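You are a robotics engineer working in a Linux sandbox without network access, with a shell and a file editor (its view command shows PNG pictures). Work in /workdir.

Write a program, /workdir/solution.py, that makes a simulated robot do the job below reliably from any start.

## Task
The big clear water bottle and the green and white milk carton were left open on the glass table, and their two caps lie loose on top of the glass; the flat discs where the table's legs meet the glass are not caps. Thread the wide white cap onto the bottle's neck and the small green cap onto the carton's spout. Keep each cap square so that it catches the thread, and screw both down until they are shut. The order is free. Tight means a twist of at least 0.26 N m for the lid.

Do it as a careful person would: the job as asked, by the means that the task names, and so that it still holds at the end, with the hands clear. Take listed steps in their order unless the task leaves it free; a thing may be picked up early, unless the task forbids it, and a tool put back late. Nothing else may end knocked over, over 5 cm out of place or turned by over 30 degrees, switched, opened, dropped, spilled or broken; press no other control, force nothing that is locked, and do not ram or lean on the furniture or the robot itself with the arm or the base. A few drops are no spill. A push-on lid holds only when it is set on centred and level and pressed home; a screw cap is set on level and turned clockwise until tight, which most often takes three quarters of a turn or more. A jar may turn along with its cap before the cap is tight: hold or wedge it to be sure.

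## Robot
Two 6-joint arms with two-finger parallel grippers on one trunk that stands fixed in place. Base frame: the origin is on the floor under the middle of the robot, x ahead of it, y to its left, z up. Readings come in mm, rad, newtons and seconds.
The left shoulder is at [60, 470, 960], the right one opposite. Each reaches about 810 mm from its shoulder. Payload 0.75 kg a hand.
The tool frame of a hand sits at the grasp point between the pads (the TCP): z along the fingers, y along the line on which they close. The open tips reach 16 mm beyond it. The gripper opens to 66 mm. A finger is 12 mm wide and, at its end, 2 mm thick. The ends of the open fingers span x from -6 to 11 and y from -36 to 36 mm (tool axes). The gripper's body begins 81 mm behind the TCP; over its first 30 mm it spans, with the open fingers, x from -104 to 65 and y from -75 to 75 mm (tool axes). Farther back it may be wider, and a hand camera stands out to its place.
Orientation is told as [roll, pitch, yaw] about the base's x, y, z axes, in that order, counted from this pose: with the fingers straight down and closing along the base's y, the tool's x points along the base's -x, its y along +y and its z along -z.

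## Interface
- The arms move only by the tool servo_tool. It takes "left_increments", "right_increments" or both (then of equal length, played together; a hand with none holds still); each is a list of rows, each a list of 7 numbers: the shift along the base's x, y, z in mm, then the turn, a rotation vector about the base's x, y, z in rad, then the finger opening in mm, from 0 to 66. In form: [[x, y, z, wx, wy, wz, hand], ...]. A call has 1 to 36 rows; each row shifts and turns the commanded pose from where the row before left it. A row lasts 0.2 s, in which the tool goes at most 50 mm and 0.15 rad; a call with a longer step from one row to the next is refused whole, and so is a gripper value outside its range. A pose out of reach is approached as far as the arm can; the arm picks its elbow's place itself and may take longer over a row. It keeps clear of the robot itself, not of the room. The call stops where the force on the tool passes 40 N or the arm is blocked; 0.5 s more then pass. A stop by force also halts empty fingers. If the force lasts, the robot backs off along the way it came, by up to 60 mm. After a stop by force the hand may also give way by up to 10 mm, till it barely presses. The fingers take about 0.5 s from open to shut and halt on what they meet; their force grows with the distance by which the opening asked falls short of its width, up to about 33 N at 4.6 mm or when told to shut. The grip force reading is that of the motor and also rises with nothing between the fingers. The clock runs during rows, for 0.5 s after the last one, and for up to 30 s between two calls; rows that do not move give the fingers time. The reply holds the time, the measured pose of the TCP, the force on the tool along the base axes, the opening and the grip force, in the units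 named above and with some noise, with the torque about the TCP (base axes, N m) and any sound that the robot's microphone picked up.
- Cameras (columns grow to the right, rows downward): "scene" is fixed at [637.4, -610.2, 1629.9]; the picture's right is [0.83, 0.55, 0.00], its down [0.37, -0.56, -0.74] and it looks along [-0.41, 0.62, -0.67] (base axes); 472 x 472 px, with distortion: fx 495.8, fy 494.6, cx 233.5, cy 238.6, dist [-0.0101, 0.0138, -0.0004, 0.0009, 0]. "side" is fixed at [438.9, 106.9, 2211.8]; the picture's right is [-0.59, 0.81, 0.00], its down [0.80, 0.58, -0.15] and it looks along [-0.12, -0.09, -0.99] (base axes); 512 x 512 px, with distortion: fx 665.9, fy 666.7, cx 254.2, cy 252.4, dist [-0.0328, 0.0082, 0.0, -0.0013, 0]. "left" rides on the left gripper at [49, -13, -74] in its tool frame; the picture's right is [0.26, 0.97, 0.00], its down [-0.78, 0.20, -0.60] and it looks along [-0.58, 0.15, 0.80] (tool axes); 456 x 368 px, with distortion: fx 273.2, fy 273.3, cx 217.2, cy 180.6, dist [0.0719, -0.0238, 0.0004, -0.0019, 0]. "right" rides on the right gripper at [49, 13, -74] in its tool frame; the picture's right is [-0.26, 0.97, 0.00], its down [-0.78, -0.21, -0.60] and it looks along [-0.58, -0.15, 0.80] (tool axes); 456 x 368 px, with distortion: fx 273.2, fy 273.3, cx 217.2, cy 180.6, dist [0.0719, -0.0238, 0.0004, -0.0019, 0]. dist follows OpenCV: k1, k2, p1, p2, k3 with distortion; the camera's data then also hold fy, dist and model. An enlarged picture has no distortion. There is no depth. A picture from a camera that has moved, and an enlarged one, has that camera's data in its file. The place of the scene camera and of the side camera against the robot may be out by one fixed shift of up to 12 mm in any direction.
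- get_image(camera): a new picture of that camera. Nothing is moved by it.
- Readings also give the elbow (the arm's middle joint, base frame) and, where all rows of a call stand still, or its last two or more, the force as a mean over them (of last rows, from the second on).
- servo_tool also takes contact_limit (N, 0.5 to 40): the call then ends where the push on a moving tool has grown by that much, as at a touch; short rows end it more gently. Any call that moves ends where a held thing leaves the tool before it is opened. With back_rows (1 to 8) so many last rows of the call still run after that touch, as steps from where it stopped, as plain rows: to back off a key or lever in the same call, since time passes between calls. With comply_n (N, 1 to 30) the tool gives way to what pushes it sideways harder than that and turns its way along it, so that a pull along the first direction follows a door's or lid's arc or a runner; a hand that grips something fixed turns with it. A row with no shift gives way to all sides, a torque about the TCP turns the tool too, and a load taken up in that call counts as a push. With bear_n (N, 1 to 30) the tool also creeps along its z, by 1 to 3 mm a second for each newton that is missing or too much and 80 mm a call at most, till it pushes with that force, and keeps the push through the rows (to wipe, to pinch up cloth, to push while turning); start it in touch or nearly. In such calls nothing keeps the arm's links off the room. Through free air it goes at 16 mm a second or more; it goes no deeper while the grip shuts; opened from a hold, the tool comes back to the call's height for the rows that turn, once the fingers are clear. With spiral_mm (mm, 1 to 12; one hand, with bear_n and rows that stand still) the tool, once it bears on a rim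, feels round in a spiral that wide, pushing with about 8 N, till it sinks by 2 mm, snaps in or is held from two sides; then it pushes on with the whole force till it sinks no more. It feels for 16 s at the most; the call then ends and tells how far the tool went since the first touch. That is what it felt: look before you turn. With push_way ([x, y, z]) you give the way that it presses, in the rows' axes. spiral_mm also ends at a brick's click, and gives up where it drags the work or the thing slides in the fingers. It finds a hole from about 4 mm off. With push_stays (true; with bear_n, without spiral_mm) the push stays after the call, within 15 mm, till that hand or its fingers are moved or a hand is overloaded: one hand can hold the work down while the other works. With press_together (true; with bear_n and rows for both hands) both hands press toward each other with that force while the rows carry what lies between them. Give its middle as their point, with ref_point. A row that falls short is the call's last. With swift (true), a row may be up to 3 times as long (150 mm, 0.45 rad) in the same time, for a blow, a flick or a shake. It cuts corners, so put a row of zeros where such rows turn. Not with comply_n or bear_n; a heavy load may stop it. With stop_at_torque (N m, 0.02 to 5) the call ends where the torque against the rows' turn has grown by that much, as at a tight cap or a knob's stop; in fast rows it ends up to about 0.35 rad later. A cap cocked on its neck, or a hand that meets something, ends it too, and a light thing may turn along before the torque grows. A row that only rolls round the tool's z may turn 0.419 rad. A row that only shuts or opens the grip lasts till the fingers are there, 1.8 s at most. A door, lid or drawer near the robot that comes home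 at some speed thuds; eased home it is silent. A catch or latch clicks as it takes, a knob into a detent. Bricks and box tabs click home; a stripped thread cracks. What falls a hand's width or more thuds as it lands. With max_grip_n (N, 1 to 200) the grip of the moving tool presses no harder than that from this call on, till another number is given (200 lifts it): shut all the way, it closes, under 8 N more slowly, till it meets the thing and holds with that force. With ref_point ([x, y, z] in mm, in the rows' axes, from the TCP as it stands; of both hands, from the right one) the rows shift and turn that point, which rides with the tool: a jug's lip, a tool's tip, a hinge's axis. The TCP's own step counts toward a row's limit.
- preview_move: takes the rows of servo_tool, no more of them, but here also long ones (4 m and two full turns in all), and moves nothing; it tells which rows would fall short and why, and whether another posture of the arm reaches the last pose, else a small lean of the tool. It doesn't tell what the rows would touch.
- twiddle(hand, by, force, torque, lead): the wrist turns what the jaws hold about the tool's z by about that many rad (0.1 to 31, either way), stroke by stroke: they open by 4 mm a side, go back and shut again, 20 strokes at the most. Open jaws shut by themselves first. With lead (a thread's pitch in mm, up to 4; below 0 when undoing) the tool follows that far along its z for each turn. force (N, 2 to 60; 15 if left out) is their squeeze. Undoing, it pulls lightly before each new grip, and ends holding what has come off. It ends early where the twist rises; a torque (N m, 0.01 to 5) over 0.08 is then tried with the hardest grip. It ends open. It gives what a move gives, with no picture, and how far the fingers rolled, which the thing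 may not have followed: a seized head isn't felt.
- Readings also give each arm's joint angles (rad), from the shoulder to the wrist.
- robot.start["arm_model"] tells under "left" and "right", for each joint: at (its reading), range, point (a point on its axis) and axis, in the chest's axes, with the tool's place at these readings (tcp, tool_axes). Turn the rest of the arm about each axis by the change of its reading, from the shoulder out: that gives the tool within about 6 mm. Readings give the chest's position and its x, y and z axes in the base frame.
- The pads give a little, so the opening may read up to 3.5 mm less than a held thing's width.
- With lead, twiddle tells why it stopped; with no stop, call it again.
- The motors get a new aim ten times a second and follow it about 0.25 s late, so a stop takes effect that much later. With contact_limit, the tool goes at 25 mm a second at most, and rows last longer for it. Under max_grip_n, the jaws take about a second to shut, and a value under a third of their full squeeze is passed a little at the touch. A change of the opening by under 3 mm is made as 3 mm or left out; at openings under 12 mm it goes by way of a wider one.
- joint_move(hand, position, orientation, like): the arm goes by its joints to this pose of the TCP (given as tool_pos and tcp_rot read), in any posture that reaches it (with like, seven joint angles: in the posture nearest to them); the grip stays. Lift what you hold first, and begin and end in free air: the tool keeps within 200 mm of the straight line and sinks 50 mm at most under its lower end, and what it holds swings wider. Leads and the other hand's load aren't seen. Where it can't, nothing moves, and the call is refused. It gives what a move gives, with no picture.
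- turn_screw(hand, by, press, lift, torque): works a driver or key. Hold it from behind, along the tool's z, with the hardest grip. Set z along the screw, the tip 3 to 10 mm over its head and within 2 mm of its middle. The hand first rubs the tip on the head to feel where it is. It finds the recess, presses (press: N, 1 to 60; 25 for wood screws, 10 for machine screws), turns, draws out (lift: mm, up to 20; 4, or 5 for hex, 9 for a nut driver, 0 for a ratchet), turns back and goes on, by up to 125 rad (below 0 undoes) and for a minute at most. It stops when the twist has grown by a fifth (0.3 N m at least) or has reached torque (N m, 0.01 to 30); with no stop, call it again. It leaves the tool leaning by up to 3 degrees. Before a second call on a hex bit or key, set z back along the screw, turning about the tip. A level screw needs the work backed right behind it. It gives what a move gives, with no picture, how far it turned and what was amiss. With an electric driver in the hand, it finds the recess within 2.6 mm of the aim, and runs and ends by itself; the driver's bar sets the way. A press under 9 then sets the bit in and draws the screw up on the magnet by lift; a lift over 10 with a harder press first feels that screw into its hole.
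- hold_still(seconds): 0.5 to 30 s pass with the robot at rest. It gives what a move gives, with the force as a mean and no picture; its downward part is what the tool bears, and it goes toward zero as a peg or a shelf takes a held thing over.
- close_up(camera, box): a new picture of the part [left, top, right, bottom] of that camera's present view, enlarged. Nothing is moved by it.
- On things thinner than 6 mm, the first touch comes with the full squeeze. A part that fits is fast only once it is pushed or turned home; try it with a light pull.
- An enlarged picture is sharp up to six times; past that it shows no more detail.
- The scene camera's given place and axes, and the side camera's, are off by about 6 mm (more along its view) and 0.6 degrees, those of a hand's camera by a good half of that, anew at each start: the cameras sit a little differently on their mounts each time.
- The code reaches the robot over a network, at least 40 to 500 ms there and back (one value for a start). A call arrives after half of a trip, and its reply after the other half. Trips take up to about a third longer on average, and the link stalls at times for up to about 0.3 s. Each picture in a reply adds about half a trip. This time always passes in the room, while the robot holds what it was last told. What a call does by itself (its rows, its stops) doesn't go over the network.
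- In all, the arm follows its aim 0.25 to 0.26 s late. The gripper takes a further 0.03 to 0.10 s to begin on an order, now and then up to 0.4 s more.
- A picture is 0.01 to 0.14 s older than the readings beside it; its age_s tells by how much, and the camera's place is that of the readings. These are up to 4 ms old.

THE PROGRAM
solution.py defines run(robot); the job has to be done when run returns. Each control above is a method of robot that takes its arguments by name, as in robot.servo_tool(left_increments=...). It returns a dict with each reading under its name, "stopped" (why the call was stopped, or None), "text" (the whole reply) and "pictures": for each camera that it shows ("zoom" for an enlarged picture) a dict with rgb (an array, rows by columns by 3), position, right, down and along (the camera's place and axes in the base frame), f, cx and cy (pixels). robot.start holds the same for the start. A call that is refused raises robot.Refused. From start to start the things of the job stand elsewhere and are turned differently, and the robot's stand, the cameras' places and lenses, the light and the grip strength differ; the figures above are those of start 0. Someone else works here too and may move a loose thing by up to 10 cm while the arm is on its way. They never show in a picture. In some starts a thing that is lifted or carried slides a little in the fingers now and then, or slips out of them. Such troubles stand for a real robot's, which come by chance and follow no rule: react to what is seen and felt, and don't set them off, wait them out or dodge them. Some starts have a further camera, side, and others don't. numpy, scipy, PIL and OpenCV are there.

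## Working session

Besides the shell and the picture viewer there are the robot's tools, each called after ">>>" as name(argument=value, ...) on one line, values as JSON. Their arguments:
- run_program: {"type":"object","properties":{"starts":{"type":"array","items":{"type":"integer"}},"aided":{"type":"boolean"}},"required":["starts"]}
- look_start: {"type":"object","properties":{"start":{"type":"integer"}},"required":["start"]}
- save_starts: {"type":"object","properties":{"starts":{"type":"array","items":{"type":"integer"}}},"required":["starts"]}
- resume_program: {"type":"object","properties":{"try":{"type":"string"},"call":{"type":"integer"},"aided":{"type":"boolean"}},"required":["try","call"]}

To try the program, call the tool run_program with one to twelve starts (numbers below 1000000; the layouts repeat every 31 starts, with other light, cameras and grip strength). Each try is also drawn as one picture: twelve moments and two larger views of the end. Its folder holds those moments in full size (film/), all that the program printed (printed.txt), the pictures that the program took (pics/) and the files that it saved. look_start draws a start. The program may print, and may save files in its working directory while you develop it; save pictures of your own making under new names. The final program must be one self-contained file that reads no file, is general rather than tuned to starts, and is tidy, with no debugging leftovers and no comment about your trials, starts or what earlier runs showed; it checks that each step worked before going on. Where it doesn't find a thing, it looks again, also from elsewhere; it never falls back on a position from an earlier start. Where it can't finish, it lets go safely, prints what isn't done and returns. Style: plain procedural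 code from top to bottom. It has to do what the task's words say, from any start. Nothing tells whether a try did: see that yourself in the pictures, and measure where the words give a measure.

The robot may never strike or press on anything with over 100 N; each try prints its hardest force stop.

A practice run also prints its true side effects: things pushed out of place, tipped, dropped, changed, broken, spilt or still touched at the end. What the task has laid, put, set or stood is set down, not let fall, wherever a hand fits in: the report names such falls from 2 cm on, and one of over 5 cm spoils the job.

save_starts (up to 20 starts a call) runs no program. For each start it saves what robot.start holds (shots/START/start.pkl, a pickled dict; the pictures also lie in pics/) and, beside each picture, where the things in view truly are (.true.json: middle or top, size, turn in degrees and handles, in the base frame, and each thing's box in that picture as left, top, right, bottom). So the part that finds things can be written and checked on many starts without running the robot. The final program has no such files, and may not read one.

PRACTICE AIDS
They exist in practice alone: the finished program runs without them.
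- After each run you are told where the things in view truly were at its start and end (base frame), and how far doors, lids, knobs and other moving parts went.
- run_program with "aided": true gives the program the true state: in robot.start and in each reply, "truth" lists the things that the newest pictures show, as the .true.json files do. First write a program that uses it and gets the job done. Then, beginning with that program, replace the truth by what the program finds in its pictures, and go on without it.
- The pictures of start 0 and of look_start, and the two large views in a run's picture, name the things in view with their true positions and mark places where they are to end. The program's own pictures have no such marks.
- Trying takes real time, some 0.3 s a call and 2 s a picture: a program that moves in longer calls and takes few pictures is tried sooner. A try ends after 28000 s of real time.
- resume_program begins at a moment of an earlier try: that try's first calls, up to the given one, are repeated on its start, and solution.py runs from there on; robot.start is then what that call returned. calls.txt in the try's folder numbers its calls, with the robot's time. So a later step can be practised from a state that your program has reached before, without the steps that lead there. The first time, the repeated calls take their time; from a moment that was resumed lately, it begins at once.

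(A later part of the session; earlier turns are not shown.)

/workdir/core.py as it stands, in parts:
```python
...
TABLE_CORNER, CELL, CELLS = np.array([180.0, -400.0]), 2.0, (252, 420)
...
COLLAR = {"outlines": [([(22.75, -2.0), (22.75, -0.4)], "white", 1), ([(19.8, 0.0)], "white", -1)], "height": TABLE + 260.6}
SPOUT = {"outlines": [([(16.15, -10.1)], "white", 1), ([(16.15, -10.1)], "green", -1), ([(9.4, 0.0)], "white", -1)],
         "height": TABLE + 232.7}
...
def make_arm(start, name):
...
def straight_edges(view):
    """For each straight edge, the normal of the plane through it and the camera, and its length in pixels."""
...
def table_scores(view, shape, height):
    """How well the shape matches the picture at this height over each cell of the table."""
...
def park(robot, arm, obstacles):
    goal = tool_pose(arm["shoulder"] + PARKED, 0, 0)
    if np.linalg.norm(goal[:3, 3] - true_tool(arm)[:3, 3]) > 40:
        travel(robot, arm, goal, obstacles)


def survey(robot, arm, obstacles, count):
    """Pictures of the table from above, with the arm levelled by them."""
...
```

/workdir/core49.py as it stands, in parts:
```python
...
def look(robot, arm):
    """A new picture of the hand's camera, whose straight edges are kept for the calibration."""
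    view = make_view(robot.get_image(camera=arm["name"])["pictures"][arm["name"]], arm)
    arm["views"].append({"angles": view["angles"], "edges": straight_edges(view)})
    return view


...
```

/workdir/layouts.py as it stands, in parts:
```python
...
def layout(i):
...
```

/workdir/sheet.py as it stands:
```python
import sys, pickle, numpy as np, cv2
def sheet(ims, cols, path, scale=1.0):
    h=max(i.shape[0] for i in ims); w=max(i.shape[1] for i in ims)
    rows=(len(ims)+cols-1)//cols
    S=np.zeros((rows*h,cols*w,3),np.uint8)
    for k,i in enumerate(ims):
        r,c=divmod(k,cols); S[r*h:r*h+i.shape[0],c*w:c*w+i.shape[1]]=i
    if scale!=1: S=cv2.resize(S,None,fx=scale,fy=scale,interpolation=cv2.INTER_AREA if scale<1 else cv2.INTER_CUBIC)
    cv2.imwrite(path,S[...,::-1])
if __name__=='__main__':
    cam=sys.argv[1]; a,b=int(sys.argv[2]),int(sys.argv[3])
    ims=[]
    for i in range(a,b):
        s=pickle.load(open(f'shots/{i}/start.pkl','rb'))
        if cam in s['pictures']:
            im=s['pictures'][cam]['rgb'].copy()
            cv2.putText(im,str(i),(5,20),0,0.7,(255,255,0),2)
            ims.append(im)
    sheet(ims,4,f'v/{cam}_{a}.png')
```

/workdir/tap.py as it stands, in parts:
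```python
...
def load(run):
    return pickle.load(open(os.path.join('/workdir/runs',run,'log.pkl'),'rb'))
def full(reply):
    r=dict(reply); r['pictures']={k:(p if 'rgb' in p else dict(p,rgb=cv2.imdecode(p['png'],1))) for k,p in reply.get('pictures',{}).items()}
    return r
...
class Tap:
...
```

```bash
cd /workdir && sed -n 900,1262p core.py
```

```text
def let_go(robot, arm, job):
    """Ease off, open the fingers and draw them back till they are clear of the cap."""
    if arm["press"] > EASED:
        follow(robot, arm, [arm["angles"]], EASED / 2, 1)
    arm["held"] = None
    set_opening(robot, arm, job["opening"])
    move(robot, arm, backed_off(true_tool(arm), job["cap_height"] + 12), 10)


def hover_over_cap(robot, arm, job, other, guess):
    """Come down before a loose cap, measuring it on the way; gives its top, azimuth and lean, or None where it is no cap."""
    cap, arm["opening"] = new_mark(job["cap"], guess), job["opening"]
    merit, azimuth, lean = plan_pick(arm, job, guess, other)
    if not np.isfinite(merit) or pick_room(arm, job, guess, azimuth, lean, bodies(job, other)) < -3:
        return None
    travel(robot, arm, at_height(backed_off(grip_pose(job, guess, azimuth, lean)), ABOVE_CAPS), bodies(job, other))
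    look(robot, arm)
    sight(robot, arm, cap, 25)
    for _ in range(3):
        expected = cap["place"]
        move(robot, arm, backed_off(grip_pose(job, expected, azimuth, lean)))
        look(robot, arm)
        fit = sight(robot, arm, cap, 10 if cap["sightings"] else 25)
        if fit is None:
            return None
        if np.linalg.norm(cap["place"] - expected) < 5:
            break
    return along_ray(fit["view"], fit["centre"], cap["place"][2]), azimuth, lean


def fetch_cap(robot, arm, job, other):
    """Take the cap from the table and lift it."""
    found = next(filter(None, (hover_over_cap(robot, arm, job, other, guess) for guess in job["cap_places"])), None)
    if found is None:
        raise Trouble("the cap was not found")
    top, azimuth, lean = found
    job["pick"] = grip_pose(job, top, azimuth, lean)
    close_in(robot, arm, job, top, job["pick"], lean)
    see_held(robot, arm)
    move(robot, arm, shifted(true_tool(arm), 15 * UP), 8)
    see_held(robot, arm)


def put_back(robot, arm, job, other):
    """Set the held cap down where it was taken from."""
    travel(robot, arm, backed_off(job["pick"]), bodies(job, other))
    move(robot, arm, shifted(job["pick"], 2 * UP), 5)
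    let_go(robot, arm, job)


def find_neck(robot, arm, job, other, first, last):
    """Bring the held cap above the neck, at the first of these azimuths if there is room, and measure both anew."""
    views = [sighting_pose(job["place"] + job["rim"] / 3 * UP, azimuth, arm["held"]["lean"]) for azimuth in (first, (first + last) / 2)]
    travel(robot, arm, views[bool(room_at(arm, views[0], bodies(job, other), arm["width"]) < 8)], bodies(job, other))
    see_held(robot, arm)
    fit = measure(robot, arm, job["neck"], job["place"], 10)
    if fit is None:
        raise Trouble("the neck is not where it was")
    job["place"] = along_ray(fit["view"], fit["centre"], job["place"][2])
    if job["boxy"]:
        job["facing"] = square_facing(fit["view"], job["place"])


def hook_poses(arm, job, mouth, azimuth, way):
    """The tool's poses along the hook, with the cap tipped forward (way 1) or backward (-1)."""
    low, poses = -way * np.array([np.cos(azimuth), np.sin(azimuth), 0.0]), []
    for out, height, share in HOOK:
        foot = mouth + out * low + height * UP
        level, turn = cap_pose(arm, foot + job["cap_height"] * UP, azimuth), rotation(share * job["tip"] * np.cross(UP, low))
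        poses.append(pose(foot + turn @ (level[:3, 3] - foot), turn @ level[:3, :3]))
    return poses


def seat_cap(robot, arm, job, other, azimuth, offset, slack):
    """Hook the tipped cap over one side of the mouth, draw it against the neck, which centres it, and level it there.

    Tells whether it has dropped on, to within the slack of its full depth.
    """
    mouth, home = job["place"] + job["rim"] * UP + rotation(UP * azimuth) @ offset, seated_top(job, job["place"])
    hooks = [hook_poses(arm, job, mouth, azimuth, way) for way in (1, -1)]
    merits = [np.clip(room_at(arm, poses[1], bodies(other), arm["width"]), -10, 10) + 20 * min(readings_at(arm, poses[1])[2], 1.2)
              for poses in hooks]
    above, outside, against, *levelling = hooks[np.argmax(merits)]
    move(robot, arm, above, 10)
    settle(robot, arm, above, 1.2, 2.0)
    move(robot, arm, shifted(outside, UP), 3)
    settle(robot, arm, outside, 1.2, 0.9)
    move(robot, arm, against, 1.5)
    follow(robot, arm, [angles for start, end in zip([against] + levelling, levelling) for angles in straight_line(arm, start, end, 3)])
    for _ in range(4):
        if slack / 2 < held_top(arm)[2] - home[2] < job["sink"] - 2.5:
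            follow(robot, arm, straight_line(arm, true_tool(arm), cap_pose(arm, home, azimuth), 4), LIGHT_PRESS)
    if held_top(arm)[2] - home[2] < slack:
        return True
    move(robot, arm, cap_pose(arm, home + (job["sink"] + 12) * UP, azimuth), 5)
    return False


# ---------------------------------------------------------------- screwing

def azimuth_of(arm):
    """The azimuth of the hand, by the line on which its fingers close."""
    closing = true_tool(arm)[:3, 1]
    return np.arctan2(-closing[0], closing[1])


def twist_of(arm):
    """The clockwise twist that the turning hand gives: what its motors give about the vertical, less their friction."""
    wrist_axis = forward(arm, arm["angles"])[1][4]
    return arm["moment"][2] - FRICTION[5] - FRICTION[4] * abs(wrist_axis[2])


def find_seated_cap(robot, arm, job):
    """Measure the cap on the neck from the open hand, if need be from farther back, and note its place."""
    guess = np.r_[job["place"][:2], job["home"][2] - THREAD_DEPTH * min(job["turned"] / THREAD, 1)]
    for span in (15, 30):
        fit = measure(robot, arm, job["capped"], guess, span, known_height=True)
        if fit is not None:
            job["place"] = fit["centre"]
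            return
        move(robot, arm, backed_off(true_tool(arm), 20))
    job["lost"] = True
    raise Trouble("the cap is not seen on the neck")


def regrip(robot, arm, job, other, azimuth, lean):
    """Take the cap on the neck anew, well centred, with the hand at this azimuth and lean."""
    if arm["held"]:
        let_go(robot, arm, job)
    for _ in range(3):
        expected = job["place"]
        hover = backed_off(grip_pose(job, expected + job["rise"] * UP, azimuth, lean), job["cap_height"] + 12)
        travel(robot, arm, hover, bodies(job, other))
        find_seated_cap(robot, arm, job)
        if np.linalg.norm(job["place"] - expected) < 7:
            break
    close_in(robot, arm, job, job["place"], grip_pose(job, job["place"] + job["rise"] * UP, azimuth, lean), lean)


def look_at_box(robot, arm, job):
    return look_closely(robot, arm, np.r_[job["place"][:2], BOX_TOP], MAP_STEPS[-1])


def seen_turn(robot, arm, job, expected):
    """How far the vessel has turned clockwise since the last look, where a square top shows it; else as expected."""
    view = look_at_box(robot, arm, job) if job["boxy"] else None
    before, job["facing"] = job["facing"], view and square_facing(view, job["place"])
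    if before is None or job["facing"] is None:
        return expected
    return expected + wrapped(before - job["facing"] - expected, 90 * DEG)


def turn_step(robot, arm, job, anchor, angle, press):
    """Turn the held cap clockwise about its own axis, and note how much of the turn was the vessel's; gives the hand's turn.

    The upright hand rolls its last joint alone, with the waist and the forearm kept at the anchor.
    """
    before, parts = azimuth_of(arm), np.linspace(0, angle, int(abs(angle) / (4 * DEG)) + 2)[1:]
    if arm["held"]["lean"] == 0:
        path = [np.where([1, 0, 0, 1, 0, 0], anchor, arm["angles"]) + np.eye(6)[5] * part for part in parts]
    else:
        top = np.r_[job["place"][:2], held_top(arm)[2]]
        path = [readings_at(arm, cap_pose(arm, top, before - part)) for part in parts]
    send(robot, arm, rows_through(arm, path, press, 1), press)
    if arm["width"] < job["cap_width"] - 5:
        raise Trouble("the fingers slipped off the cap")
    made = wrapped(before - azimuth_of(arm))
    if angle:
        strained = press > LIGHT_PRESS and twist_of(arm) > 0.7 * job["shut_twist"]
        along = seen_turn(robot, arm, job, made if angle < 0 else strained * np.clip(job["turned"] + made - THREAD, 0, 1.5 * made))
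        job.update(turned=job["turned"] + made - along, along=job["along"] + along, strain=job["strain"] + strained * made)
    return made


def turn_cap(robot, arm, job, angle, press):
    """Turn the held cap by this angle in a few steps."""
    anchor = arm["angles"]
    for steps in range(int(abs(angle) / (36 * DEG)) + 1, 0, -1):
        angle -= turn_step(robot, arm, job, anchor, np.clip(angle / steps, -40 * DEG, 40 * DEG), press)
    job["place"] = np.r_[held_top(arm)[:2], job["place"][2]]


def hangs_on(robot, arm, job):
    """Lift the held cap a little; tells whether the carton's top has kept its place in the picture, and so come up too."""
    before = look_at_box(robot, arm, job)
    move(robot, arm, shifted(true_tool(arm), TEST_LIFT * UP), 5)
    after = look_at_box(robot, arm, job)
    first, lifted, standing = (green_from_above(view, job["place"]) for view in (before, dict(after, pose=before["pose"]), after))
    return map_difference(first, lifted) < map_difference(first, standing)


def set_down(robot, arm, job):
    """Lower the vessel that hangs on the held cap straight down onto the glass."""
    drop = held_top(arm)[2] - job["place"][2]
    if drop > 6:
        move(robot, arm, shifted(true_tool(arm), (4 - drop) * UP), 4)
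    drop = max(held_top(arm)[2] - job["place"][2], 0)
    follow(robot, arm, straight_line(arm, true_tool(arm), shifted(true_tool(arm), -drop * UP), 2), EASED)
    job["place"] = held_top(arm)


def start_thread(robot, arm, job, other):
    """Set the held cap on the neck and give it its first turn. From then on the job's place is the cap's top.

    A light vessel is lifted by the cap before the fingers open, to prove that the thread has caught.
    """
    first, last, _ = seating_range(arm, job, arm["held"]["lean"], bodies(other))
    if first == last:
        put_back(robot, arm, job, other)
        raise Trouble("the neck cannot be reached with this grip")
    for offset, slack in SEATINGS:
        find_neck(robot, arm, job, other, first, last)
        neck = job["place"]
        if not seat_cap(robot, arm, job, other, first, offset, slack):
            continue
        job.update(seated=True, place=held_top(arm), home=seated_top(job, neck), turned=0.0)
        turn_cap(robot, arm, job, min(first - last, CAUGHT + 10 * DEG if job["light"] else FREE_RUN), LIGHT_PRESS)
        if not job["light"]:
            return
        job["place"] = held_top(arm)
        if hangs_on(robot, arm, job):
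            set_down(robot, arm, job)
            return
        job.update(seated=False, place=neck)
    raise Trouble("the cap does not go onto the neck")


def wring(robot, arm, job, room):
    """Press the vessel hard onto the glass and turn the cap on, by `room` at most, till it has long stood the full twist.

    The press stays within what the fingers hold, and the stroke ends where they slide down the cap all the same.
    """
    anchor, height, most = arm["angles"], held_top(arm)[2], 1.05 * arm["grasp_force"]
    for _ in range(30):
        if held_top(arm)[2] > height + 3:
            move(robot, arm, shifted(true_tool(arm), (height - held_top(arm)[2]) * UP), 3)
        press = min(np.interp(job["strain"], [28 * DEG, 56 * DEG], [HARD_PRESS, HARDEST_PRESS]), most)
        if arm["press"] < 0.9 * press:
            turn_step(robot, arm, job, anchor, 0.0, min(arm["press"] + press / 2, press))
            continue
        room -= turn_step(robot, arm, job, anchor, min(np.clip(THREAD - 15 * DEG - job["turned"], 7 * DEG, 20 * DEG), room), press)
        job["twist"] = max(job["twist"], twist_of(arm) if arm["press"] else 0.0)
        at_end = job["turned"] > THREAD - 3 * DEG
        job["shut"] = job["strain"] > (30 if at_end else 60) * DEG or job["twist"] > job["shut_twist"] + 0.15 + 0.1 * (not at_end)
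        if job["shut"] or room < 3 * DEG or held_top(arm)[2] < height - 3.5:
            break
    job["place"] = np.r_[held_top(arm)[:2], job["place"][2]]


def tighten(robot, arm, job, other):
    """Run the cap down in strokes and wring it shut. The leaning hand wrings while its elbow unbends, which it does smoothly."""
    for _ in range(9):
        if job["shut"]:
            return
        first, last, lean = plan_strokes(arm, job, other)
        if job["turned"] < FREE_RUN - 15 * DEG:
            regrip(robot, arm, job, other, first, lean)
            turn_cap(robot, arm, job, min(first - last, FREE_RUN - job["turned"]), LIGHT_PRESS)
        else:
            first = min(first, max(bearing(arm, job["place"]) + (8 if lean else 40) * DEG, last + 45 * DEG))
            regrip(robot, arm, job, other, first, lean)
            wring(robot, arm, job, min(first - last, 100 * DEG))
    if not job["shut"]:
        raise Trouble("the cap does not get tight")


def leave_as_found(robot, arm, job, other):
    """Turn the vessel back by its tight cap as far as it has turned along, let go, and check its place."""
    for _ in range(3):
        if abs(job["along"]) < 10 * DEG:
            break
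        first, last, lean = plan_strokes(arm, job, other)
        if not arm["held"] or (first - azimuth_of(arm)) % (2 * np.pi) < min(job["along"], 30 * DEG):
            regrip(robot, arm, job, other, max(first - job["along"], last), lean)
        turn_step(robot, arm, job, arm["angles"], 0.0, EASED)
        turn_cap(robot, arm, job, -min(job["along"], (first + 5 * DEG - azimuth_of(arm)) % (2 * np.pi)), EASED)
    if arm["held"]:
        let_go(robot, arm, job)
        find_seated_cap(robot, arm, job)
        job["along"] += seen_turn(robot, arm, job, 0.0)
    if abs(job["along"]) > 20 * DEG:
        raise Trouble("the vessel is not turned back")


# ---------------------------------------------------------------- the job

def find_things(robot, arms, jobs, lookouts):
    """Overlook the table with the left hand, and note where the vessels stand and where the loose caps may lie."""
    known = bodies(*[job for job in jobs if job["place"] is not None])
    park(robot, arms[1], known)
    views = survey(robot, arms[0], known, lookouts)
    for job in jobs:
        if not job["seated"]:
            job["place"], job["facing"] = search_table(views, job["neck"], job["neck"]["height"])[0], None
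            job["cap_places"] = search_table(views, job["cap"], job["cap"]["height"])
        elif job.pop("lost", False):
            places = search_table(views, job["capped"], job["place"][2])
            job["place"] = next((place for place in places if np.linalg.norm(place - job["place"]) < 150), job["place"])


def close_vessel(robot, arms, job, other):
    """Do what is still to be done to shut this vessel."""
    if not job["seated"] and not any(arm["held"] for arm in arms):
        job["arm"] = max(arms, key=lambda arm: plan_pick(arm, job, job["cap_places"][0], other)[0])
    arm = job["arm"]
    park(robot, arms[arm is arms[0]], bodies(job, other))
    if len(arm["views"]) < 3:
        survey(robot, arm, bodies(job, other), 3)
    if not job["seated"]:
        job["place"] = study_neck(robot, arm, job["neck"], job["place"], bodies(job, other))["place"]
        seen_turn(robot, arm, job, 0.0)
        if not arm["held"]:
            fetch_cap(robot, arm, job, other)
        start_thread(robot, arm, job, other)
    tighten(robot, arm, job, other)
    leave_as_found(robot, arm, job, other)


def free_hand(robot, job, other, keep_cap):
    """After a failed step: set down what the hand has lifted, let go and draw back; it may keep a loose cap."""
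    arm = job["arm"]
    holds = arm["held"] and abs(arm["width"] - job["cap_width"]) < 4
    if holds and not job["seated"]:
        move(robot, arm, shifted(true_tool(arm), (job["sink"] + 12) * UP), 5)
        if not keep_cap:
            put_back(robot, arm, job, other)
        return
    if holds:
        set_down(robot, arm, job)
    let_go(robot, arm, job)


def run(robot):
    arms = [make_arm(robot.start, name) for name in ("left", "right")]
    for arm in arms:
        arm["views"].append({"angles": arm["lens"]["angles"], "edges": straight_edges(arm["lens"])})
    jobs = [dict(job, arm=arms[0], place=None, facing=None, seated=False, shut=False, done=False,
                 turned=0.0, along=0.0, strain=0.0, twist=0.0) for job in (CARTON, BOTTLE)]
    lookouts = 3
    for job, other in (jobs, jobs[::-1]):
        for attempt in range(1, ATTEMPTS + 1):
            try:
                if lookouts:
                    find_things(robot, arms, jobs, lookouts)
                lookouts = 0
                close_vessel(robot, arms, job, other)
                job["done"] = True
                break
            except (Trouble, robot.Refused) as trouble:
                print(f"Attempt {attempt} at {job['name']} failed: {trouble}")
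                lookouts = len(LOOKOUTS)
                with suppress(Trouble, robot.Refused):
                    free_hand(robot, job, other, keep_cap=attempt % 2)
    for arm in arms:
        with suppress(Trouble, robot.Refused):
            park(robot, arm, bodies(*[job for job in jobs if job["place"] is not None]))
    for job in jobs:
        if job["done"] and job["twist"] >= TIGHT:
            print(f"Done: {job['name']} is shut, with a twist of {job['twist']:.2f} N m.")
        elif job["shut"] and job["twist"] >= TIGHT:
            print(f"Not done: {job['name']} is tight, but the vessel may not stand as it stood.")
        else:
            print(f"Not done: {job['name']} is {'not tight' if job['seated'] else 'not set on'}.")
```

```bash
cd /workdir && cat t_c2.py && cat tap.py && cat hooks.py && cat ed.py && cat layouts.py | head -40; ls runs | tail -15; cat solution.py
```

```text
import pickle,glob
from tap import *
import core as C
from core import *
def tot(views,shape):
    near = cv2.getStructuringElement(cv2.MORPH_ELLIPSE, (9, 9))
    total = sum(cv2.GaussianBlur(cv2.dilate(np.maximum(table_scores(view, shape, 778.2), 0) ** 2, near), (0, 0), 1.5) for view in views); s=''
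    for _ in range(3):
        cell = np.unravel_index(total.argmax(), total.shape); s+=f' {(TABLE_CORNER + CELL * np.array(cell)).astype(int)} {total.max():.2f}'
        cv2.circle(total, (int(cell[1]), int(cell[0])), 15, 0.0, -1)
    return s
for name,b,P,V in pickle.load(open('v/cands.pkl','rb')):
    V=V[:3]
    for v in V: v['white']=np.log(cv2.GaussianBlur(v['rgb'].astype(np.float32),(0,0),0.7).min(2)+12)
    print(name,tot(V,dict(WHITE_CAP,bright=False)),'  ||',tot(V,WHITE_CAP))
for d in sorted(glob.glob('runs/04[27]_*'))+sorted(glob.glob('runs/039_*')):
    R=Tap(None,d[5:]); arms=[make_arm(R.start,n) for n in ('left','right')]; arm=arms[0]
    arm["views"].append({"angles": arm["lens"]["angles"], "edges": straight_edges(arm["lens"])})
    try: park(R,arms[1],[]); V=survey(R,arm,[],3)
    except End: continue
    print(d[5:],tot(V,dict(WHITE_CAP,bright=False)),'  ||',tot(V,WHITE_CAP))
"""Development only: records the calls of a try, replays them on a resume or offline, prints true states."""
import pickle, os, cv2, numpy as np, copy
np.set_printoptions(precision=2,suppress=True,linewidth=200)
def load(run):
    return pickle.load(open(os.path.join('/workdir/runs',run,'log.pkl'),'rb'))
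def full(reply):
    r=dict(reply); r['pictures']={k:(p if 'rgb' in p else dict(p,rgb=cv2.imdecode(p['png'],1))) for k,p in reply.get('pictures',{}).items()}
    return r
class End(BaseException): pass
class Refused(Exception): pass
class Tap:
    def __init__(s,robot=None,replay=None,calls=None):
        s.r=robot; s.old=load(replay) if replay else None
        s.n=0; s.upto=(calls if calls is not None else len(s.old)-1) if replay else 0
        s.start=s.old[0][2] if replay else robot.start
        s.log=[('start',{},s.start)]; s.last=s.start; s.state=s.start
        s.Refused=robot.Refused if robot else Refused; s.truth={}; s.note(s.start)
    def note(s,r):
        for t in r.get('truth',[]):
            n={'big water bottle':'bottle','milk carton':'carton'}.get(t['name']) or (('wc' if max(t['size'])>38 else 'gc') if t['name']=='lid' else None)
            if n: s.truth[n]=t
    def tr(s,*names):
        return ' '.join(f"{n}{[round(x) for x in t['centre']]} y{t['yaw']:.0f} t{t['tilt']:.0f}" for n in names for t in [s.truth.get(n)] if t)
    def __getattr__(s,name):
        def call(**kw):
            s.n+=1
            if s.n<=s.upto:
                m,k,r=s.old[s.n]
                if m!=name: raise End(f'replay differs at {s.n}: {m} was called, now {name}')
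                s.log.append((m,k,r)); r=full(r)
            elif s.r is None: raise End('end of log')
            else:
                r=getattr(s.r,name)(**kw); lean=dict(r)
                lean['pictures']={k:{**{a:b for a,b in p.items() if a!='rgb'},'png':cv2.imencode('.png',p['rgb'])[1]} for k,p in r.get('pictures',{}).items()}
                s.log.append((name,kw,lean))
            s.last=r; s.note(r)
            if 'left_tool_pos' in r: s.state=r
            return r
        return call
    def save(s):
        if s.r is not None: pickle.dump(s.log,open('log.pkl','wb'))
"""Development only: prints what the steps of core do."""
import core, numpy as np, cv2, time
from core import *
def hook(R,verbose=True,shots=None):
    def wrap(name,after=None,before=None):
        f=getattr(core,name); f=getattr(f,'plain',f)
        def g(*a,**k):
            if before: before(*a,**k)
            n=R.n; t=time.process_time(); r=f(*a,**k)
            if after: after(r,R.n-n,time.process_time()-t,*a,**k)
            return r
        g.plain=f; setattr(core,name,g)
    out=open('dbg.txt','w',buffering=1)
    def say(*a): print(f'[{R.n}|{R.state["time_s"]:.0f}]',*a,file=out)
    def both(*a): say(*a); print(*[str(x)[:110] for x in a])
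    core.print=both
    def names(job): return ('gc','carton') if job['cap'] is GREEN_CAP else ('wc','bottle')
    zero={}
    def rel(job):
        c,v=names(job)
        if c not in R.truth or v not in R.truth: return f"turned {job['turned']/DEG:.0f} along {job['along']/DEG:.0f}"
        a=R.truth[v]['yaw']-R.truth[c]['yaw']; zero.setdefault(c,a)
        return f"rel {(a-zero[c]+20)%360-20:.0f} turned {job.get('turned',0)/DEG:.0f} along {job['along']/DEG:.0f} "+R.tr(c,v)
    def settle(r,n,t,robot,arm,goal,*a,**k):
        T=true_tool(arm)
        if verbose or not r: say('settle',r,n,T[:3,3]-goal[:3,3],turn_between(goal,T)/DEG)
    wrap('settle',settle)
    last={}
    def fit(r,n,t,view,shape,*a,**k):
        last['fit']=r
        if shots is not None:
            im=view['rgb'].copy(); im[view['free']<0.5]//=2
            for circles,_,_ in shape['outlines']:
                for p in project(view,outline(view,r['centre'],r['axis'],circles,40)[0]): cv2.circle(im,tuple((p*16).astype(int)),20,(255,0,0),-1,cv2.LINE_AA,4)
            cv2.putText(im,f"{R.n} m{r['match']:.2f} s{r['seen']:.2f}",(3,26),0,0.9,(255,255,0),2); shots.append((R.n,cv2.resize(im,None,fx=.5,fy=.5,interpolation=cv2.INTER_AREA)))
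    wrap('fit_shape',fit)
    def measure(r,n,t,robot,arm,shape,guess,span,*a,**k):
        f=last.pop('fit',None)
        say('measure',round(shape.get('height',0)),'ok' if r else 'NO',*([f['centre'].round(1),(f['centre']-guess).round(1),'m%.2f s%.2f'%(f['match'],f['seen'])] if f else []))
    wrap('measure',measure)
    def held(r,n,t,robot,arm):
        f=last.pop('fit'); h=arm['held']; say('held',h['centre'].round(1),h['axis'],'scale %.3f'%h.get('scale',0),'fit',(f['centre']-held_top(arm)).round(1),(f['axis'][:2]/DEG).round(1),'m%.2f'%f['match'],arm['width'],arm['grasp_force'])
    wrap('see_held',held)
    cur={}
    def send(r,n,t,robot,arm,rows,press=0,**k):
        snd=[l for l in R.last['text'].split('\n') if 'sound' in l]
        if r or snd: say('STOP' if r else '',(r or '')[:90],snd)
    wrap('send',send)
    def down(r,n,t,robot,arm,goal,step=25):
        if step in (3,1.5) and arm['held']: say('  move',(held_top(arm)-seated_top(cur['job'],cur['job']['place'])).round(1),R.tr(*names(cur['job'])))
    wrap('move',down)
    wrap('study_neck',lambda r,n,t,robot,arm,*a:say('neck',r['place'],'err',(arm['error'][:9]/DEG).round(1),arm['error'][9:].round(1)))
    wrap('plan_pick',lambda r,n,t,arm,*a:say('plan',arm['name'],round(r[0],1),round(r[1]/DEG),round(r[2]/DEG)))
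    wrap('find_things',lambda r,n,t,robot,arm,jobs,*a:say('found',[(j['place'].round(),[p[:2].round().tolist() for p in j['cap_places']]) for j in jobs],R.tr('gc','carton','wc','bottle')))
    wrap('close_vessel',None,lambda robot,arms,job,other:cur.update(job=job))
    def seated(r,n,t,robot,arm,job,*a): zero.pop(names(job)[0],None); say('SEATED' if r else 'UNSEATED',rel(job))
    wrap('seat_cap',seated)
    for nm in ('regrip','wring','fetch_cap','hangs_on','set_down','let_go','turn_cap','leave_as_found'):
        wrap(nm,lambda r,n,t,robot,arm,job,*a,nm=nm:say(nm.upper(),'' if r is None else r,job['place'].round(1),'tw %.2f'%job['twist'],rel(job)))
    def grabber(view,shape,guess,span,*a):
        R.fits[R.n]=dict(view={**{k:view[k] for k in ('f','fy','cx','cy','dist','pose','angles')},'png':cv2.imencode('.png',view['rgb'])[1],'mask':cv2.imencode('.png',(view['free']*255).astype(np.uint8))[1]},shape=shape,guess=guess,span=span,a=a,truth=dict(R.truth))
    R.fits={}; wrap('search_near',None,grabber)
    wrap('plan_strokes',lambda r,n,t,*a:say('plan_strokes',np.round(np.array(r)/DEG)))
    wrap('turn_step',lambda r,n,t,robot,arm,job,anchor,angle,press:say('  step %.0f/%.0f press %.0f'%(r/DEG,angle/DEG,press),held_top(arm).round(1),arm['force'].round(),'e%.2f tw %.2f strain %.0f'%(arm['angles'][2],twist_of(arm),job['strain']/DEG),rel(job)))
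    return say,wrap
def sub(p,a,b):
    p='/workdir/src/'+[f for f in __import__('os').listdir('/workdir/src') if f.startswith(str(p))][0]
    s=open(p).read(); assert s.count(a)>=1,(p,a); open(p,'w').write(s.replace(a,b))
def func(p,name,new):
    import re
    p='/workdir/src/'+[f for f in __import__('os').listdir('/workdir/src') if f.startswith(str(p))][0]
    s=open(p).read(); m=re.search(r'^def '+name+r'\(.*?(?=^\n\n(def |# -)|\Z)',s,re.S|re.M); assert m,(p,name)
    open(p,'w').write(s[:m.start()]+(new.strip('\n')+'\n' if new.strip() else '')+s[m.end()+(0 if new.strip() else 2):])
import pickle,json,glob,numpy as np
def layout(i):
    T={}
    for f in glob.glob(f'/workdir/shots/{i}/pics/*.true.json'):
        for t in json.load(open(f))['things']:
            n={'big water bottle':'bottle','milk carton':'carton'}.get(t['name']) or (('wc' if max(t['size'])>38 else 'gc') if t['name']=='lid' else None)
            if n: T[n]=np.array([*t['centre'][:2],t['yaw']],float)
    if 'wc' not in T: T['wc']=np.array([T['bottle'][0]-120,T['bottle'][1]-130,0])
    if 'gc' not in T: T['gc']=np.array([T['bottle'][0]-140,T['bottle'][1]+100,0])
    return T
048_start66
048_start71
048_start72
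048_start73
048_start74
048_start75
048_start76
048_start77
048_start78
048_start79
048_start80
048_start82
049_start64
049_start74
049_start80
import sys; sys.path.insert(0,'/workdir')
from tap import *
import core as C
from hooks import hook
from sheet import sheet
def run(robot):
    R=Tap(robot); shots=[]; hook(R,False,shots); done=set()
    def once(k):
        if k in done: return False
        done.add(k); C.print('FAULT',k); return True
    sn,fc,tc,sh=C.study_neck,C.fetch_cap,C.turn_cap,C.see_held
    def study(rb,arm,shape,guess,obs):
        if shape is C.SPOUT and once('neck moved'): guess=guess+[-30,55,0]
        return sn(rb,arm,shape,guess,obs)
    def fetch(rb,arm,job,other):
        if once('cap moved '+job['name']): job['cap_places']=[job['cap_places'][0]+([-10,-50,0])]
        fc(rb,arm,job,other)
        if once('slip '+job['name']):
            C.set_opening(rb,arm,job['cap_width']+6); C.set_opening(rb,arm,0.0)
    def turn(rb,arm,job,angle,press):
        if job['light'] and once('no turn'): angle=2*C.DEG
        tc(rb,arm,job,angle,press)
    C.study_neck,C.fetch_cap,C.turn_cap=study,fetch,turn
    try: C.run(R)
    finally: R.save(); pickle.dump(R.fits,open('fits.pkl','wb')); sheet([s[1] for s in shots],8,'fits.png')
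```

```bash
cd /workdir && cp dev_solution.py solution.py && cat > t_lay.py <<'E'
from layouts import *
for i in range(31):
    try: T=layout(i)
    except Exception as e: print(i,e); continue
    d=lambda a,b: np.linalg.norm(T[a][:2]-T[b][:2])
    print(i,{k:v.round().astype(int).tolist() for k,v in T.items()},'b-c %.0f wc-b %.0f wc-c %.0f gc-b %.0f gc-c %.0f wc-gc %.0f'%(d('bottle','carton'),d('wc','bottle'),d('wc','carton'),d('gc','bottle'),d('gc','carton'),d('wc','gc')))
E
python3 t_lay.py; grep -n -E "found|failed|FAULT|neck" runs/049_start74/dbg.txt | cut -c1-260
```

```text
0 {'bottle': [430, 0, -90], 'carton': [476, 197, 40], 'gc': [290, 100, -90], 'wc': [310, -130, 0]} b-c 202 wc-b 177 wc-c 367 gc-b 172 gc-c 210 wc-gc 231
1 {'bottle': [430, -50, -90], 'carton': [480, 134, 97], 'wc': [310, -180, -90], 'gc': [290, 50, -90]} b-c 191 wc-b 177 wc-c 357 gc-b 172 gc-c 208 wc-gc 231
2 {'bottle': [430, 50, -90], 'carton': [383, 202, 17], 'gc': [290, 150, -90], 'wc': [310, -80, 0]} b-c 159 wc-b 177 wc-c 291 gc-b 172 gc-c 107 wc-gc 231
3 {'bottle': [430, 0, -90], 'carton': [467, 146, -35], 'wc': [310, -130, -90], 'gc': [290, 100, -90]} b-c 151 wc-b 177 wc-c 318 gc-b 172 gc-c 183 wc-gc 231
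4 {'bottle': [430, 50, -90], 'carton': [477, 213, -48], 'wc': [310, -80, -90], 'gc': [290, 150, -90]} b-c 170 wc-b 177 wc-c 337 gc-b 172 gc-c 197 wc-gc 231
5 {'bottle': [480, 0, -90], 'carton': [331, 195, 5], 'gc': [340, 100, -90], 'wc': [360, -130, 0]} b-c 245 wc-b 177 wc-c 326 gc-b 172 gc-c 95 wc-gc 231
6 {'bottle': [462, 80, -178], 'carton': [436, 249, 18], 'gc': [290, 100, -90], 'wc': [342, -50, 0]} b-c 171 wc-b 177 wc-c 313 gc-b 173 gc-c 209 wc-gc 159
7 {'bottle': [430, -50, -90], 'carton': [432, 155, -180], 'wc': [310, -180, -90], 'gc': [290, 50, -90]} b-c 205 wc-b 177 wc-c 357 gc-b 172 gc-c 177 wc-gc 231
8 {'bottle': [430, -50, -90], 'carton': [317, 179, 152], 'wc': [310, -180, -90], 'gc': [290, 50, -90]} b-c 255 wc-b 177 wc-c 359 gc-b 172 gc-c 132 wc-gc 231
9 {'bottle': [430, 0, -90], 'carton': [343, 236, 23], 'wc': [310, -130, -90], 'gc': [290, 100, -90]} b-c 252 wc-b 177 wc-c 367 gc-b 172 gc-c 146 wc-gc 231
10 {'bottle': [430, 0, -90], 'carton': [316, 261, 23], 'gc': [290, 100, -90], 'wc': [310, -130, 0]} b-c 285 wc-b 177 wc-c 391 gc-b 172 gc-c 163 wc-gc 231
11 {'bottle': [430, 0, -90], 'carton': [382, 186, 58], 'wc': [310, -130, -90], 'gc': [290, 100, -90]} b-c 192 wc-b 177 wc-c 324 gc-b 172 gc-c 126 wc-gc 231
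12 {'bottle': [430, 50, -90], 'carton': [525, 255, 171], 'gc': [290, 150, -90], 'wc': [310, -80, 0]} b-c 226 wc-b 177 wc-c 398 gc-b 172 gc-c 257 wc-gc 231
13 {'bottle': [430, -50, -90], 'carton': [442, 211, 167], 'wc': [310, -180, -90], 'gc': [290, 50, -90]} b-c 261 wc-b 177 wc-c 413 gc-b 172 gc-c 221 wc-gc 231
14 {'bottle': [430, 0, -90], 'carton': [303, 242, -179], 'gc': [290, 100, -90], 'wc': [310, -130, 0]} b-c 273 wc-b 177 wc-c 372 gc-b 172 gc-c 143 wc-gc 231
15 {'bottle': [430, 0, -90], 'carton': [510, 250, -143], 'wc': [310, -130, -90], 'gc': [290, 100, -90]} b-c 262 wc-b 177 wc-c 429 gc-b 172 gc-c 266 wc-gc 231
16 {'bottle': [430, 0, -90], 'carton': [330, 234, 130], 'wc': [310, -130, -90], 'gc': [290, 100, -90]} b-c 254 wc-b 177 wc-c 365 gc-b 172 gc-c 140 wc-gc 231
17 {'bottle': [430, 0, -90], 'carton': [474, 165, -163], 'wc': [310, -130, -90], 'gc': [290, 100, -90]} b-c 171 wc-b 177 wc-c 338 gc-b 172 gc-c 195 wc-gc 231
18 {'bottle': [448, 51, 85], 'carton': [387, 217, -148], 'gc': [290, 50, -90], 'wc': [328, -79, 0]} b-c 177 wc-b 177 wc-c 302 gc-b 158 gc-c 193 wc-gc 134
19 {'bottle': [430, 50, -90], 'carton': [382, 208, 76], 'gc': [290, 150, -90], 'wc': [310, -80, 0]} b-c 165 wc-b 177 wc-c 297 gc-b 172 gc-c 109 wc-gc 231
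20 {'bottle': [430, 50, -90], 'carton': [494, 248, -39], 'gc': [290, 150, -90], 'wc': [310, -80, 0]} b-c 208 wc-b 177 wc-c 376 gc-b 172 gc-c 226 wc-gc 231
21 {'bottle': [430, 0, -90], 'carton': [407, 207, 43], 'gc': [290, 100, -90], 'wc': [310, -130, 0]} b-c 208 wc-b 177 wc-c 351 gc-b 172 gc-c 159 wc-gc 231
22 {'bottle': [430, 0, -90], 'carton': [358, 242, -118], 'wc': [310, -130, -90], 'gc': [290, 100, -90]} b-c 252 wc-b 177 wc-c 375 gc-b 172 gc-c 157 wc-gc 231
23 {'bottle': [430, 0, -90], 'carton': [437, 160, -141], 'wc': [310, -130, -90], 'gc': [290, 100, -90]} b-c 160 wc-b 177 wc-c 317 gc-b 172 gc-c 159 wc-gc 231
24 {'bottle': [430, 0, -90], 'carton': [329, 243, -156], 'gc': [290, 100, -90], 'wc': [310, -130, 0]} b-c 263 wc-b 177 wc-c 373 gc-b 172 gc-c 148 wc-gc 231
25 {'bottle': [430, 0, -90], 'carton': [322, 238, 45], 'gc': [290, 100, -90], 'wc': [310, -130, 0]} b-c 261 wc-b 177 wc-c 368 gc-b 172 gc-c 142 wc-gc 231
26 {'bottle': [430, 0, -90], 'carton': [372, 165, 76], 'wc': [310, -130, -90], 'gc': [290, 100, -90]} b-c 175 wc-b 177 wc-c 301 gc-b 172 gc-c 105 wc-gc 231
27 {'bottle': [430, 0, -90], 'carton': [444, 128, 10], 'wc': [310, -130, -90], 'gc': [290, 100, -90]} b-c 129 wc-b 177 wc-c 291 gc-b 172 gc-c 157 wc-gc 231
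28 {'bottle': [430, 0, -90], 'carton': [418, 193, 111], 'wc': [310, -130, -90], 'gc': [290, 100, -90]} b-c 193 wc-b 177 wc-c 341 gc-b 172 gc-c 158 wc-gc 231
29 {'bottle': [491, 150, 160], 'carton': [332, 225, 150], 'gc': [290, 150, -90], 'wc': [371, 20, 0]} b-c 176 wc-b 177 wc-c 209 gc-b 201 gc-c 86 wc-gc 153
30 {'bottle': [430, -50, -90], 'carton': [409, 188, -47], 'wc': [310, -180, -90], 'gc': [290, 50, -90]} b-c 239 wc-b 177 wc-c 381 gc-b 172 gc-c 182 wc-gc 231
1:[7|18] found [(array([536., 256., 983.]), [[298.0, 152.0]]), (array([ 440.,   50., 1011.]), [[320.0, -84.0]])] gc[290, 150, 755] y-90 t0 carton[525, 255, 866] y171 t0 bottle[430, 50, 894] y-90 t0
4:[7|18] FAULT neck moved
10:[22|50] Attempt 1 at the green cap on the carton failed: the neck was not seen well enough
12:[33|76] found [(array([454.,  32., 983.]), [[300.0, 150.0]]), (array([ 442.,   50., 1011.]), [[322.0, -84.0]])] gc[290, 150, 755] y-90 t0 carton[525, 255, 866] y171 t0 bottle[430, 50, 894] y-90 t0
15:[33|76] Attempt 2 at the green cap on the carton failed: the neck was not seen well enough
17:[45|111] found [(array([454.,  32., 983.]), [[300.0, 152.0]]), (array([ 442.,   50., 1011.]), [[320.0, -84.0]])] gc[290, 150, 755] y-90 t0 carton[525, 255, 866] y171 t0 bottle[430, 50, 894] y-90 t0
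20:[45|111] Attempt 3 at the green cap on the carton failed: the neck was not seen well enough
22:[57|145] found [(array([452.,  34., 983.]), [[298.0, 152.0]]), (array([ 440.,   50., 1011.]), [[320.0, -84.0]])] gc[290, 150, 755] y-90 t0 carton[525, 255, 866] y171 t0 bottle[430, 50, 894] y-90 t0
25:[57|145] Attempt 4 at the green cap on the carton failed: the neck was not seen well enough
27:[69|180] found [(array([454.,  32., 983.]), [[298.0, 152.0]]), (array([ 442.,   50., 1011.]), [[322.0, -82.0]])] gc[290, 150, 755] y-90 t0 carton[525, 255, 866] y171 t0 bottle[430, 50, 894] y-90 t0
35:[84|211] neck [ 441.6    49.67 1011.43] err [ 0.4  0.  -0.  -0.9 -3.5  0.8 -0.1 -0.   0. ] [-2.2  0.7  5.3]
36:[84|211] FAULT cap moved the white cap on the bottle
40:[89|219] Attempt 1 at the white cap on the bottle failed: the cap was not found
42:[100|248] found [(array([538., 254., 983.]), [[302.0, 150.0]]), (array([ 442.,   50., 1011.]), [[324.0, -82.0]])] gc[290, 150, 755] y-90 t0 carton[525, 255, 866] y171 t0 wc[310, -80, 764] y-90 t0 bottle[430, 50, 894] y-90 t0
50:[115|279] neck [ 442.06   50.   1010.99] err [ 0.4  0.1 -0.  -0.9 -3.5  0.9 -0.1 -0.   0. ] [-2.1  0.8  5.8]
59:[145|318] FAULT slip the white cap on the bottle
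60:[149|327] Attempt 2 at the white cap on the bottle failed: the cap is not in the fingers
62:[160|353] found [(array([538., 254., 983.]), [[302.0, 150.0]]), (array([ 442.,   50., 1011.]), [[326.0, -86.0]])] gc[290, 150, 755] y-90 t0 carton[525, 255, 866] y171 t0 wc[312, -82, 764] y-90 t0 bottle[430, 50, 894] y-90 t0
70:[175|384] neck [ 442.19   49.57 1010.61] err [ 0.4  0.1 -0.  -0.9 -3.5  0.9 -0.1 -0.1  0. ] [-2.1  0.8  6.1]
```

```bash
cd /workdir && cat > t_c3.py <<'E'
import pickle,glob,sys
from tap import *
import core as C
from core import *
def tot(views,shape,avoid=None):
    near = cv2.getStructuringElement(cv2.MORPH_ELLIPSE, (9, 9))
    total = sum(cv2.GaussianBlur(cv2.dilate(np.maximum(table_scores(view, shape, shape['height']), 0) ** 2, near), (0, 0), 1.5) for view in views); s=''; P=[]
    if avoid is not None: cv2.circle(total,tuple(((avoid-TABLE_CORNER)/CELL).astype(int)[::-1].tolist()),45,0.0,-1)
    for _ in range(3):
        cell = np.unravel_index(total.argmax(), total.shape); P.append(TABLE_CORNER + CELL * np.array(cell)); s+=f' {P[-1].astype(int)} {total.max():.2f}'
        cv2.circle(total, (int(cell[1]), int(cell[0])), 15, 0.0, -1)
    return s,P[0]
def show(name,V):
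    a,p=tot(V,COLLAR); b,_=tot(V,SPOUT); c,_=tot(V,SPOUT,p)
    print(name,len(V),'collar',a,'\n      spout',b,'  || ',c,flush=True)
for d in sorted(glob.glob('runs/04[789]_*'))+sorted(glob.glob('runs/039_*')):
    R=Tap(None,d[5:]); arms=[make_arm(R.start,n) for n in ('left','right')]; arm=arms[0]
    arm["views"].append({"angles": arm["lens"]["angles"], "edges": straight_edges(arm["lens"])})
    try: park(R,arms[1],[]); V=survey(R,arm,[],3)
    except End: continue
    show(d[5:],V)
E
time python3 t_c3.py
```

```text
047_start62 3 collar  [420 -12] 1.25 [444 174] 0.16 [448 204] 0.16 
      spout  [466 184] 1.02 [452 212] 0.18 [278 -56] 0.16   ||   [466 184] 1.02 [452 212] 0.18 [278 -56] 0.16
047_start64 3 collar  [434  52] 1.24 [378 210] 0.18 [366 182] 0.14 
      spout  [386 204] 1.59 [374 232] 0.16 [444  34] 0.14   ||   [386 204] 1.59 [374 232] 0.16 [282 -32] 0.13
047_start66 3 collar  [432  50] 1.13 [468 218] 0.15 [458 188] 0.12 
      spout  [482 212] 1.31 [284 -34] 0.16 [466 238] 0.15   ||   [482 212] 1.31 [284 -34] 0.16 [466 238] 0.15
047_start68 3 collar  [466  96] 0.81 [428 266] 0.17 [416 238] 0.13 
      spout  [440 264] 1.33 [478  84] 0.16 [428 292] 0.13   ||   [440 264] 1.33 [428 292] 0.13 [290 -42] 0.12
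047_start69 3 collar  [434 -40] 1.34 [414 150] 0.15 [416 180] 0.13 
      spout  [434 162] 1.60 [442 -64] 0.18 [426 192] 0.15   ||   [434 162] 1.60 [426 192] 0.15 [388 174] 0.14
047_start70 3 collar  [420 -54] 1.15 [310 182] 0.14 [304 152] 0.12 
      spout  [310 174] 1.86 [430 -78] 0.18 [272 144] 0.15   ||   [310 174] 1.86 [272 144] 0.15 [284 -86] 0.14
048_start66 3 collar  [432  48] 1.34 [466 216] 0.13 [458 186] 0.12 
      spout  [480 210] 1.36 [436  28] 0.15 [282 -36] 0.15   ||   [480 210] 1.36 [282 -36] 0.15 [468 238] 0.14
048_start71 3 collar  [432   0] 1.24 [340 238] 0.18 [334 208] 0.15 
      spout  [344 234] 1.52 [440 -22] 0.17 [332 262] 0.14   ||   [344 234] 1.52 [332 262] 0.14 [278 178] 0.14
048_start72 3 collar  [430   6] 1.50 [312 270] 0.16 [298 240] 0.13 
      spout  [316 268] 1.81 [304 296] 0.17 [440 -14] 0.17   ||   [316 268] 1.81 [304 296] 0.17 [320 212] 0.16
048_start73 3 collar  [432  -4] 1.03 [374 166] 0.16 [450 -42] 0.12 
      spout  [384 182] 1.52 [290 -56] 0.14 [328 198] 0.14   ||   [384 182] 1.52 [290 -56] 0.14 [328 198] 0.14
048_start74 3 collar  [440  50] 1.08 [508 258] 0.11 [524 232] 0.11 
      spout  [536 256] 0.95 [452  34] 0.13 [582 248] 0.11   ||   [536 256] 0.95 [582 248] 0.11 [488 254] 0.11
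048_start75 3 collar  [442 -42] 1.27 [438 222] 0.14 [488 -40] 0.11 
      spout  [452 218] 1.49 [452 -66] 0.18 [418 176] 0.13   ||   [452 218] 1.49 [418 176] 0.13 [302 -80] 0.12
048_start76 3 collar  [432  -8] 1.07 [296 238] 0.13 [286 -34] 0.10 
      spout  [304 236] 1.68 [278 182] 0.16 [440 -30] 0.15   ||   [304 236] 1.68 [278 182] 0.16 [292 -56] 0.15
048_start77 3 collar  [424  -6] 1.30 [480 218] 0.13 [450 220] 0.12 
      spout  [504 240] 0.79 [426 -28] 0.17 [488 266] 0.14   ||   [504 240] 0.79 [488 266] 0.14 [286 -54] 0.14
048_start78 3 collar  [434  -6] 1.13 [330 234] 0.15 [458 -40] 0.12 
      spout  [334 228] 1.78 [442 -26] 0.17 [292 204] 0.16   ||   [334 228] 1.78 [292 204] 0.16 [292 -54] 0.14
048_start79 3 collar  [440  -6] 0.99 [466 170] 0.16 [460 -42] 0.13 
      spout  [484 158] 1.05 [468 184] 0.17 [444 -26] 0.16   ||   [484 158] 1.05 [468 184] 0.17 [286 -60] 0.14
048_start80 3 collar  [450  46] 1.09 [380 220] 0.15 [368 192] 0.13 
      spout  [388 214] 1.55 [340 202] 0.15 [372 240] 0.15   ||   [388 214] 1.55 [340 202] 0.15 [372 240] 0.15
048_start82 3 collar  [424  48] 0.78 [462 214] 0.13 [416 198] 0.12 
      spout  [486 238] 1.18 [428  30] 0.16 [276 -30] 0.13   ||   [486 238] 1.18 [276 -30] 0.13 [404 190] 0.11
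049_start64 3 collar  [432  54] 1.26 [376 212] 0.17 [364 184] 0.14 
      spout  [384 206] 1.58 [372 234] 0.16 [444  36] 0.14   ||   [384 206] 1.58 [372 234] 0.16 [282 -30] 0.13
049_start74 3 collar  [440  50] 1.08 [508 256] 0.11 [528 232] 0.10 
      spout  [536 256] 0.97 [452  34] 0.13 [582 246] 0.11   ||   [536 256] 0.97 [582 246] 0.11 [292 -22] 0.11
049_start80 3 collar  [450  46] 1.10 [380 220] 0.15 [370 190] 0.14 
      spout  [390 214] 1.63 [374 240] 0.16 [462  28] 0.16   ||   [390 214] 1.63 [374 240] 0.16 [342 202] 0.15
039_start19 3 collar  [430  54] 1.11 [372 194] 0.19 [374 224] 0.11 
      spout  [382 212] 1.52 [442  36] 0.16 [282 -18] 0.13   ||   [382 212] 1.52 [282 -18] 0.13 [370 166] 0.12
039_start29 3 collar  [498 154] 0.84 [340 228] 0.15 [338  76] 0.10 
      spout  [338 228] 2.01 [302 192] 0.17 [328 176] 0.13   ||   [338 228] 2.01 [302 192] 0.17 [328 176] 0.13
039_start3 3 collar  [430  -6] 1.15 [448 122] 0.17 [448 154] 0.15 
      spout  [468 138] 1.32 [432 -28] 0.16 [456 166] 0.13   ||   [468 138] 1.32 [456 166] 0.13 [280 -62] 0.13
039_start5 3 collar  [482  -8] 1.04 [322 192] 0.15 [216 256] 0.11 
      spout  [330 190] 1.81 [494 -28] 0.18 [340 144] 0.14   ||   [330 190] 1.81 [340 144] 0.14 [312 -74] 0.13
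real	1m36.638s
user	1m38.776s
sys	0m0.347s
```

```bash
cd /workdir && sed -n 1,16p runs/049_start74/dbg.txt | cut -c1-250; cat > t_c4.py <<'E'
from tap import *
L=load('049_start74')
ims=[]
for i,(m,k,r) in enumerate(L[:46]):
    if m=='get_image':
        r=full(r); im=r['pictures']['left']['rgb'].copy(); cv2.putText(im,str(i),(5,30),0,1,(255,255,0),2); ims.append(im); print(i,m,k)
from sheet import sheet
sheet(ims[:16],4,'t.png')
E
python3 t_c4.py
```

```text
[7|18] found [(array([536., 256., 983.]), [[298.0, 152.0]]), (array([ 440.,   50., 1011.]), [[320.0, -84.0]])] gc[290, 150, 755] y-90 t0 carton[525, 255, 866] y171 t0 bottle[430, 50, 894] y-90 t0
[7|18] plan left 10.0 250 15
[7|18] plan right -inf 0 0
[7|18] FAULT neck moved
[10|26] measure 983 NO [515.6 284.8 983.1] [  9.6 -26.2   0.4] m0.11 s1.00
[13|32] measure 983 NO [501.4 335.2 994.8] [-4.6 24.2 12.1] m0.14 s1.00
[16|39] measure 983 NO [504.5 302.6 975. ] [-1.5 -8.4 -7.7] m0.10 s1.00
[19|46] measure 983 NO [502.3 295.9 973.2] [ -3.7 -15.1  -9.5] m0.19 s1.00
[22|50] measure 983 NO [509.1 338.  956.8] [  3.1  27.  -25.9] m0.14 s1.00
[22|50] Attempt 1 at the green cap on the carton failed: the neck was not seen well enough
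[24|54] LET_GO  [536.  256.  982.7] tw 0.00 rel 0 turned 0 along 0 gc[290, 150, 755] y-90 t0 carton[525, 255, 866] y171 t0
[33|76] found [(array([454.,  32., 983.]), [[300.0, 150.0]]), (array([ 442.,   50., 1011.]), [[322.0, -84.0]])] gc[290, 150, 755] y-90 t0 carton[525, 255, 866] y171 t0 bottle[430, 50, 894] y-90 t0
[33|76] plan left -inf 0 0
[33|76] plan right -inf 0 0
[33|76] Attempt 2 at the green cap on the carton failed: the neck was not seen well enough
[35|84] LET_GO  [454.   32.  982.7] tw 0.00 rel 0 turned 0 along 0 gc[290, 150, 755] y-90 t0 carton[525, 255, 866] y171 t0
2 get_image {'camera': 'left'}
4 get_image {'camera': 'left'}
7 get_image {'camera': 'left'}
9 get_image {'camera': 'left'}
12 get_image {'camera': 'left'}
15 get_image {'camera': 'left'}
18 get_image {'camera': 'left'}
21 get_image {'camera': 'left'}
26 get_image {'camera': 'left'}
28 get_image {'camera': 'left'}
31 get_image {'camera': 'left'}
33 get_image {'camera': 'left'}
38 get_image {'camera': 'left'}
40 get_image {'camera': 'left'}
43 get_image {'camera': 'left'}
45 get_image {'camera': 'left'}
```

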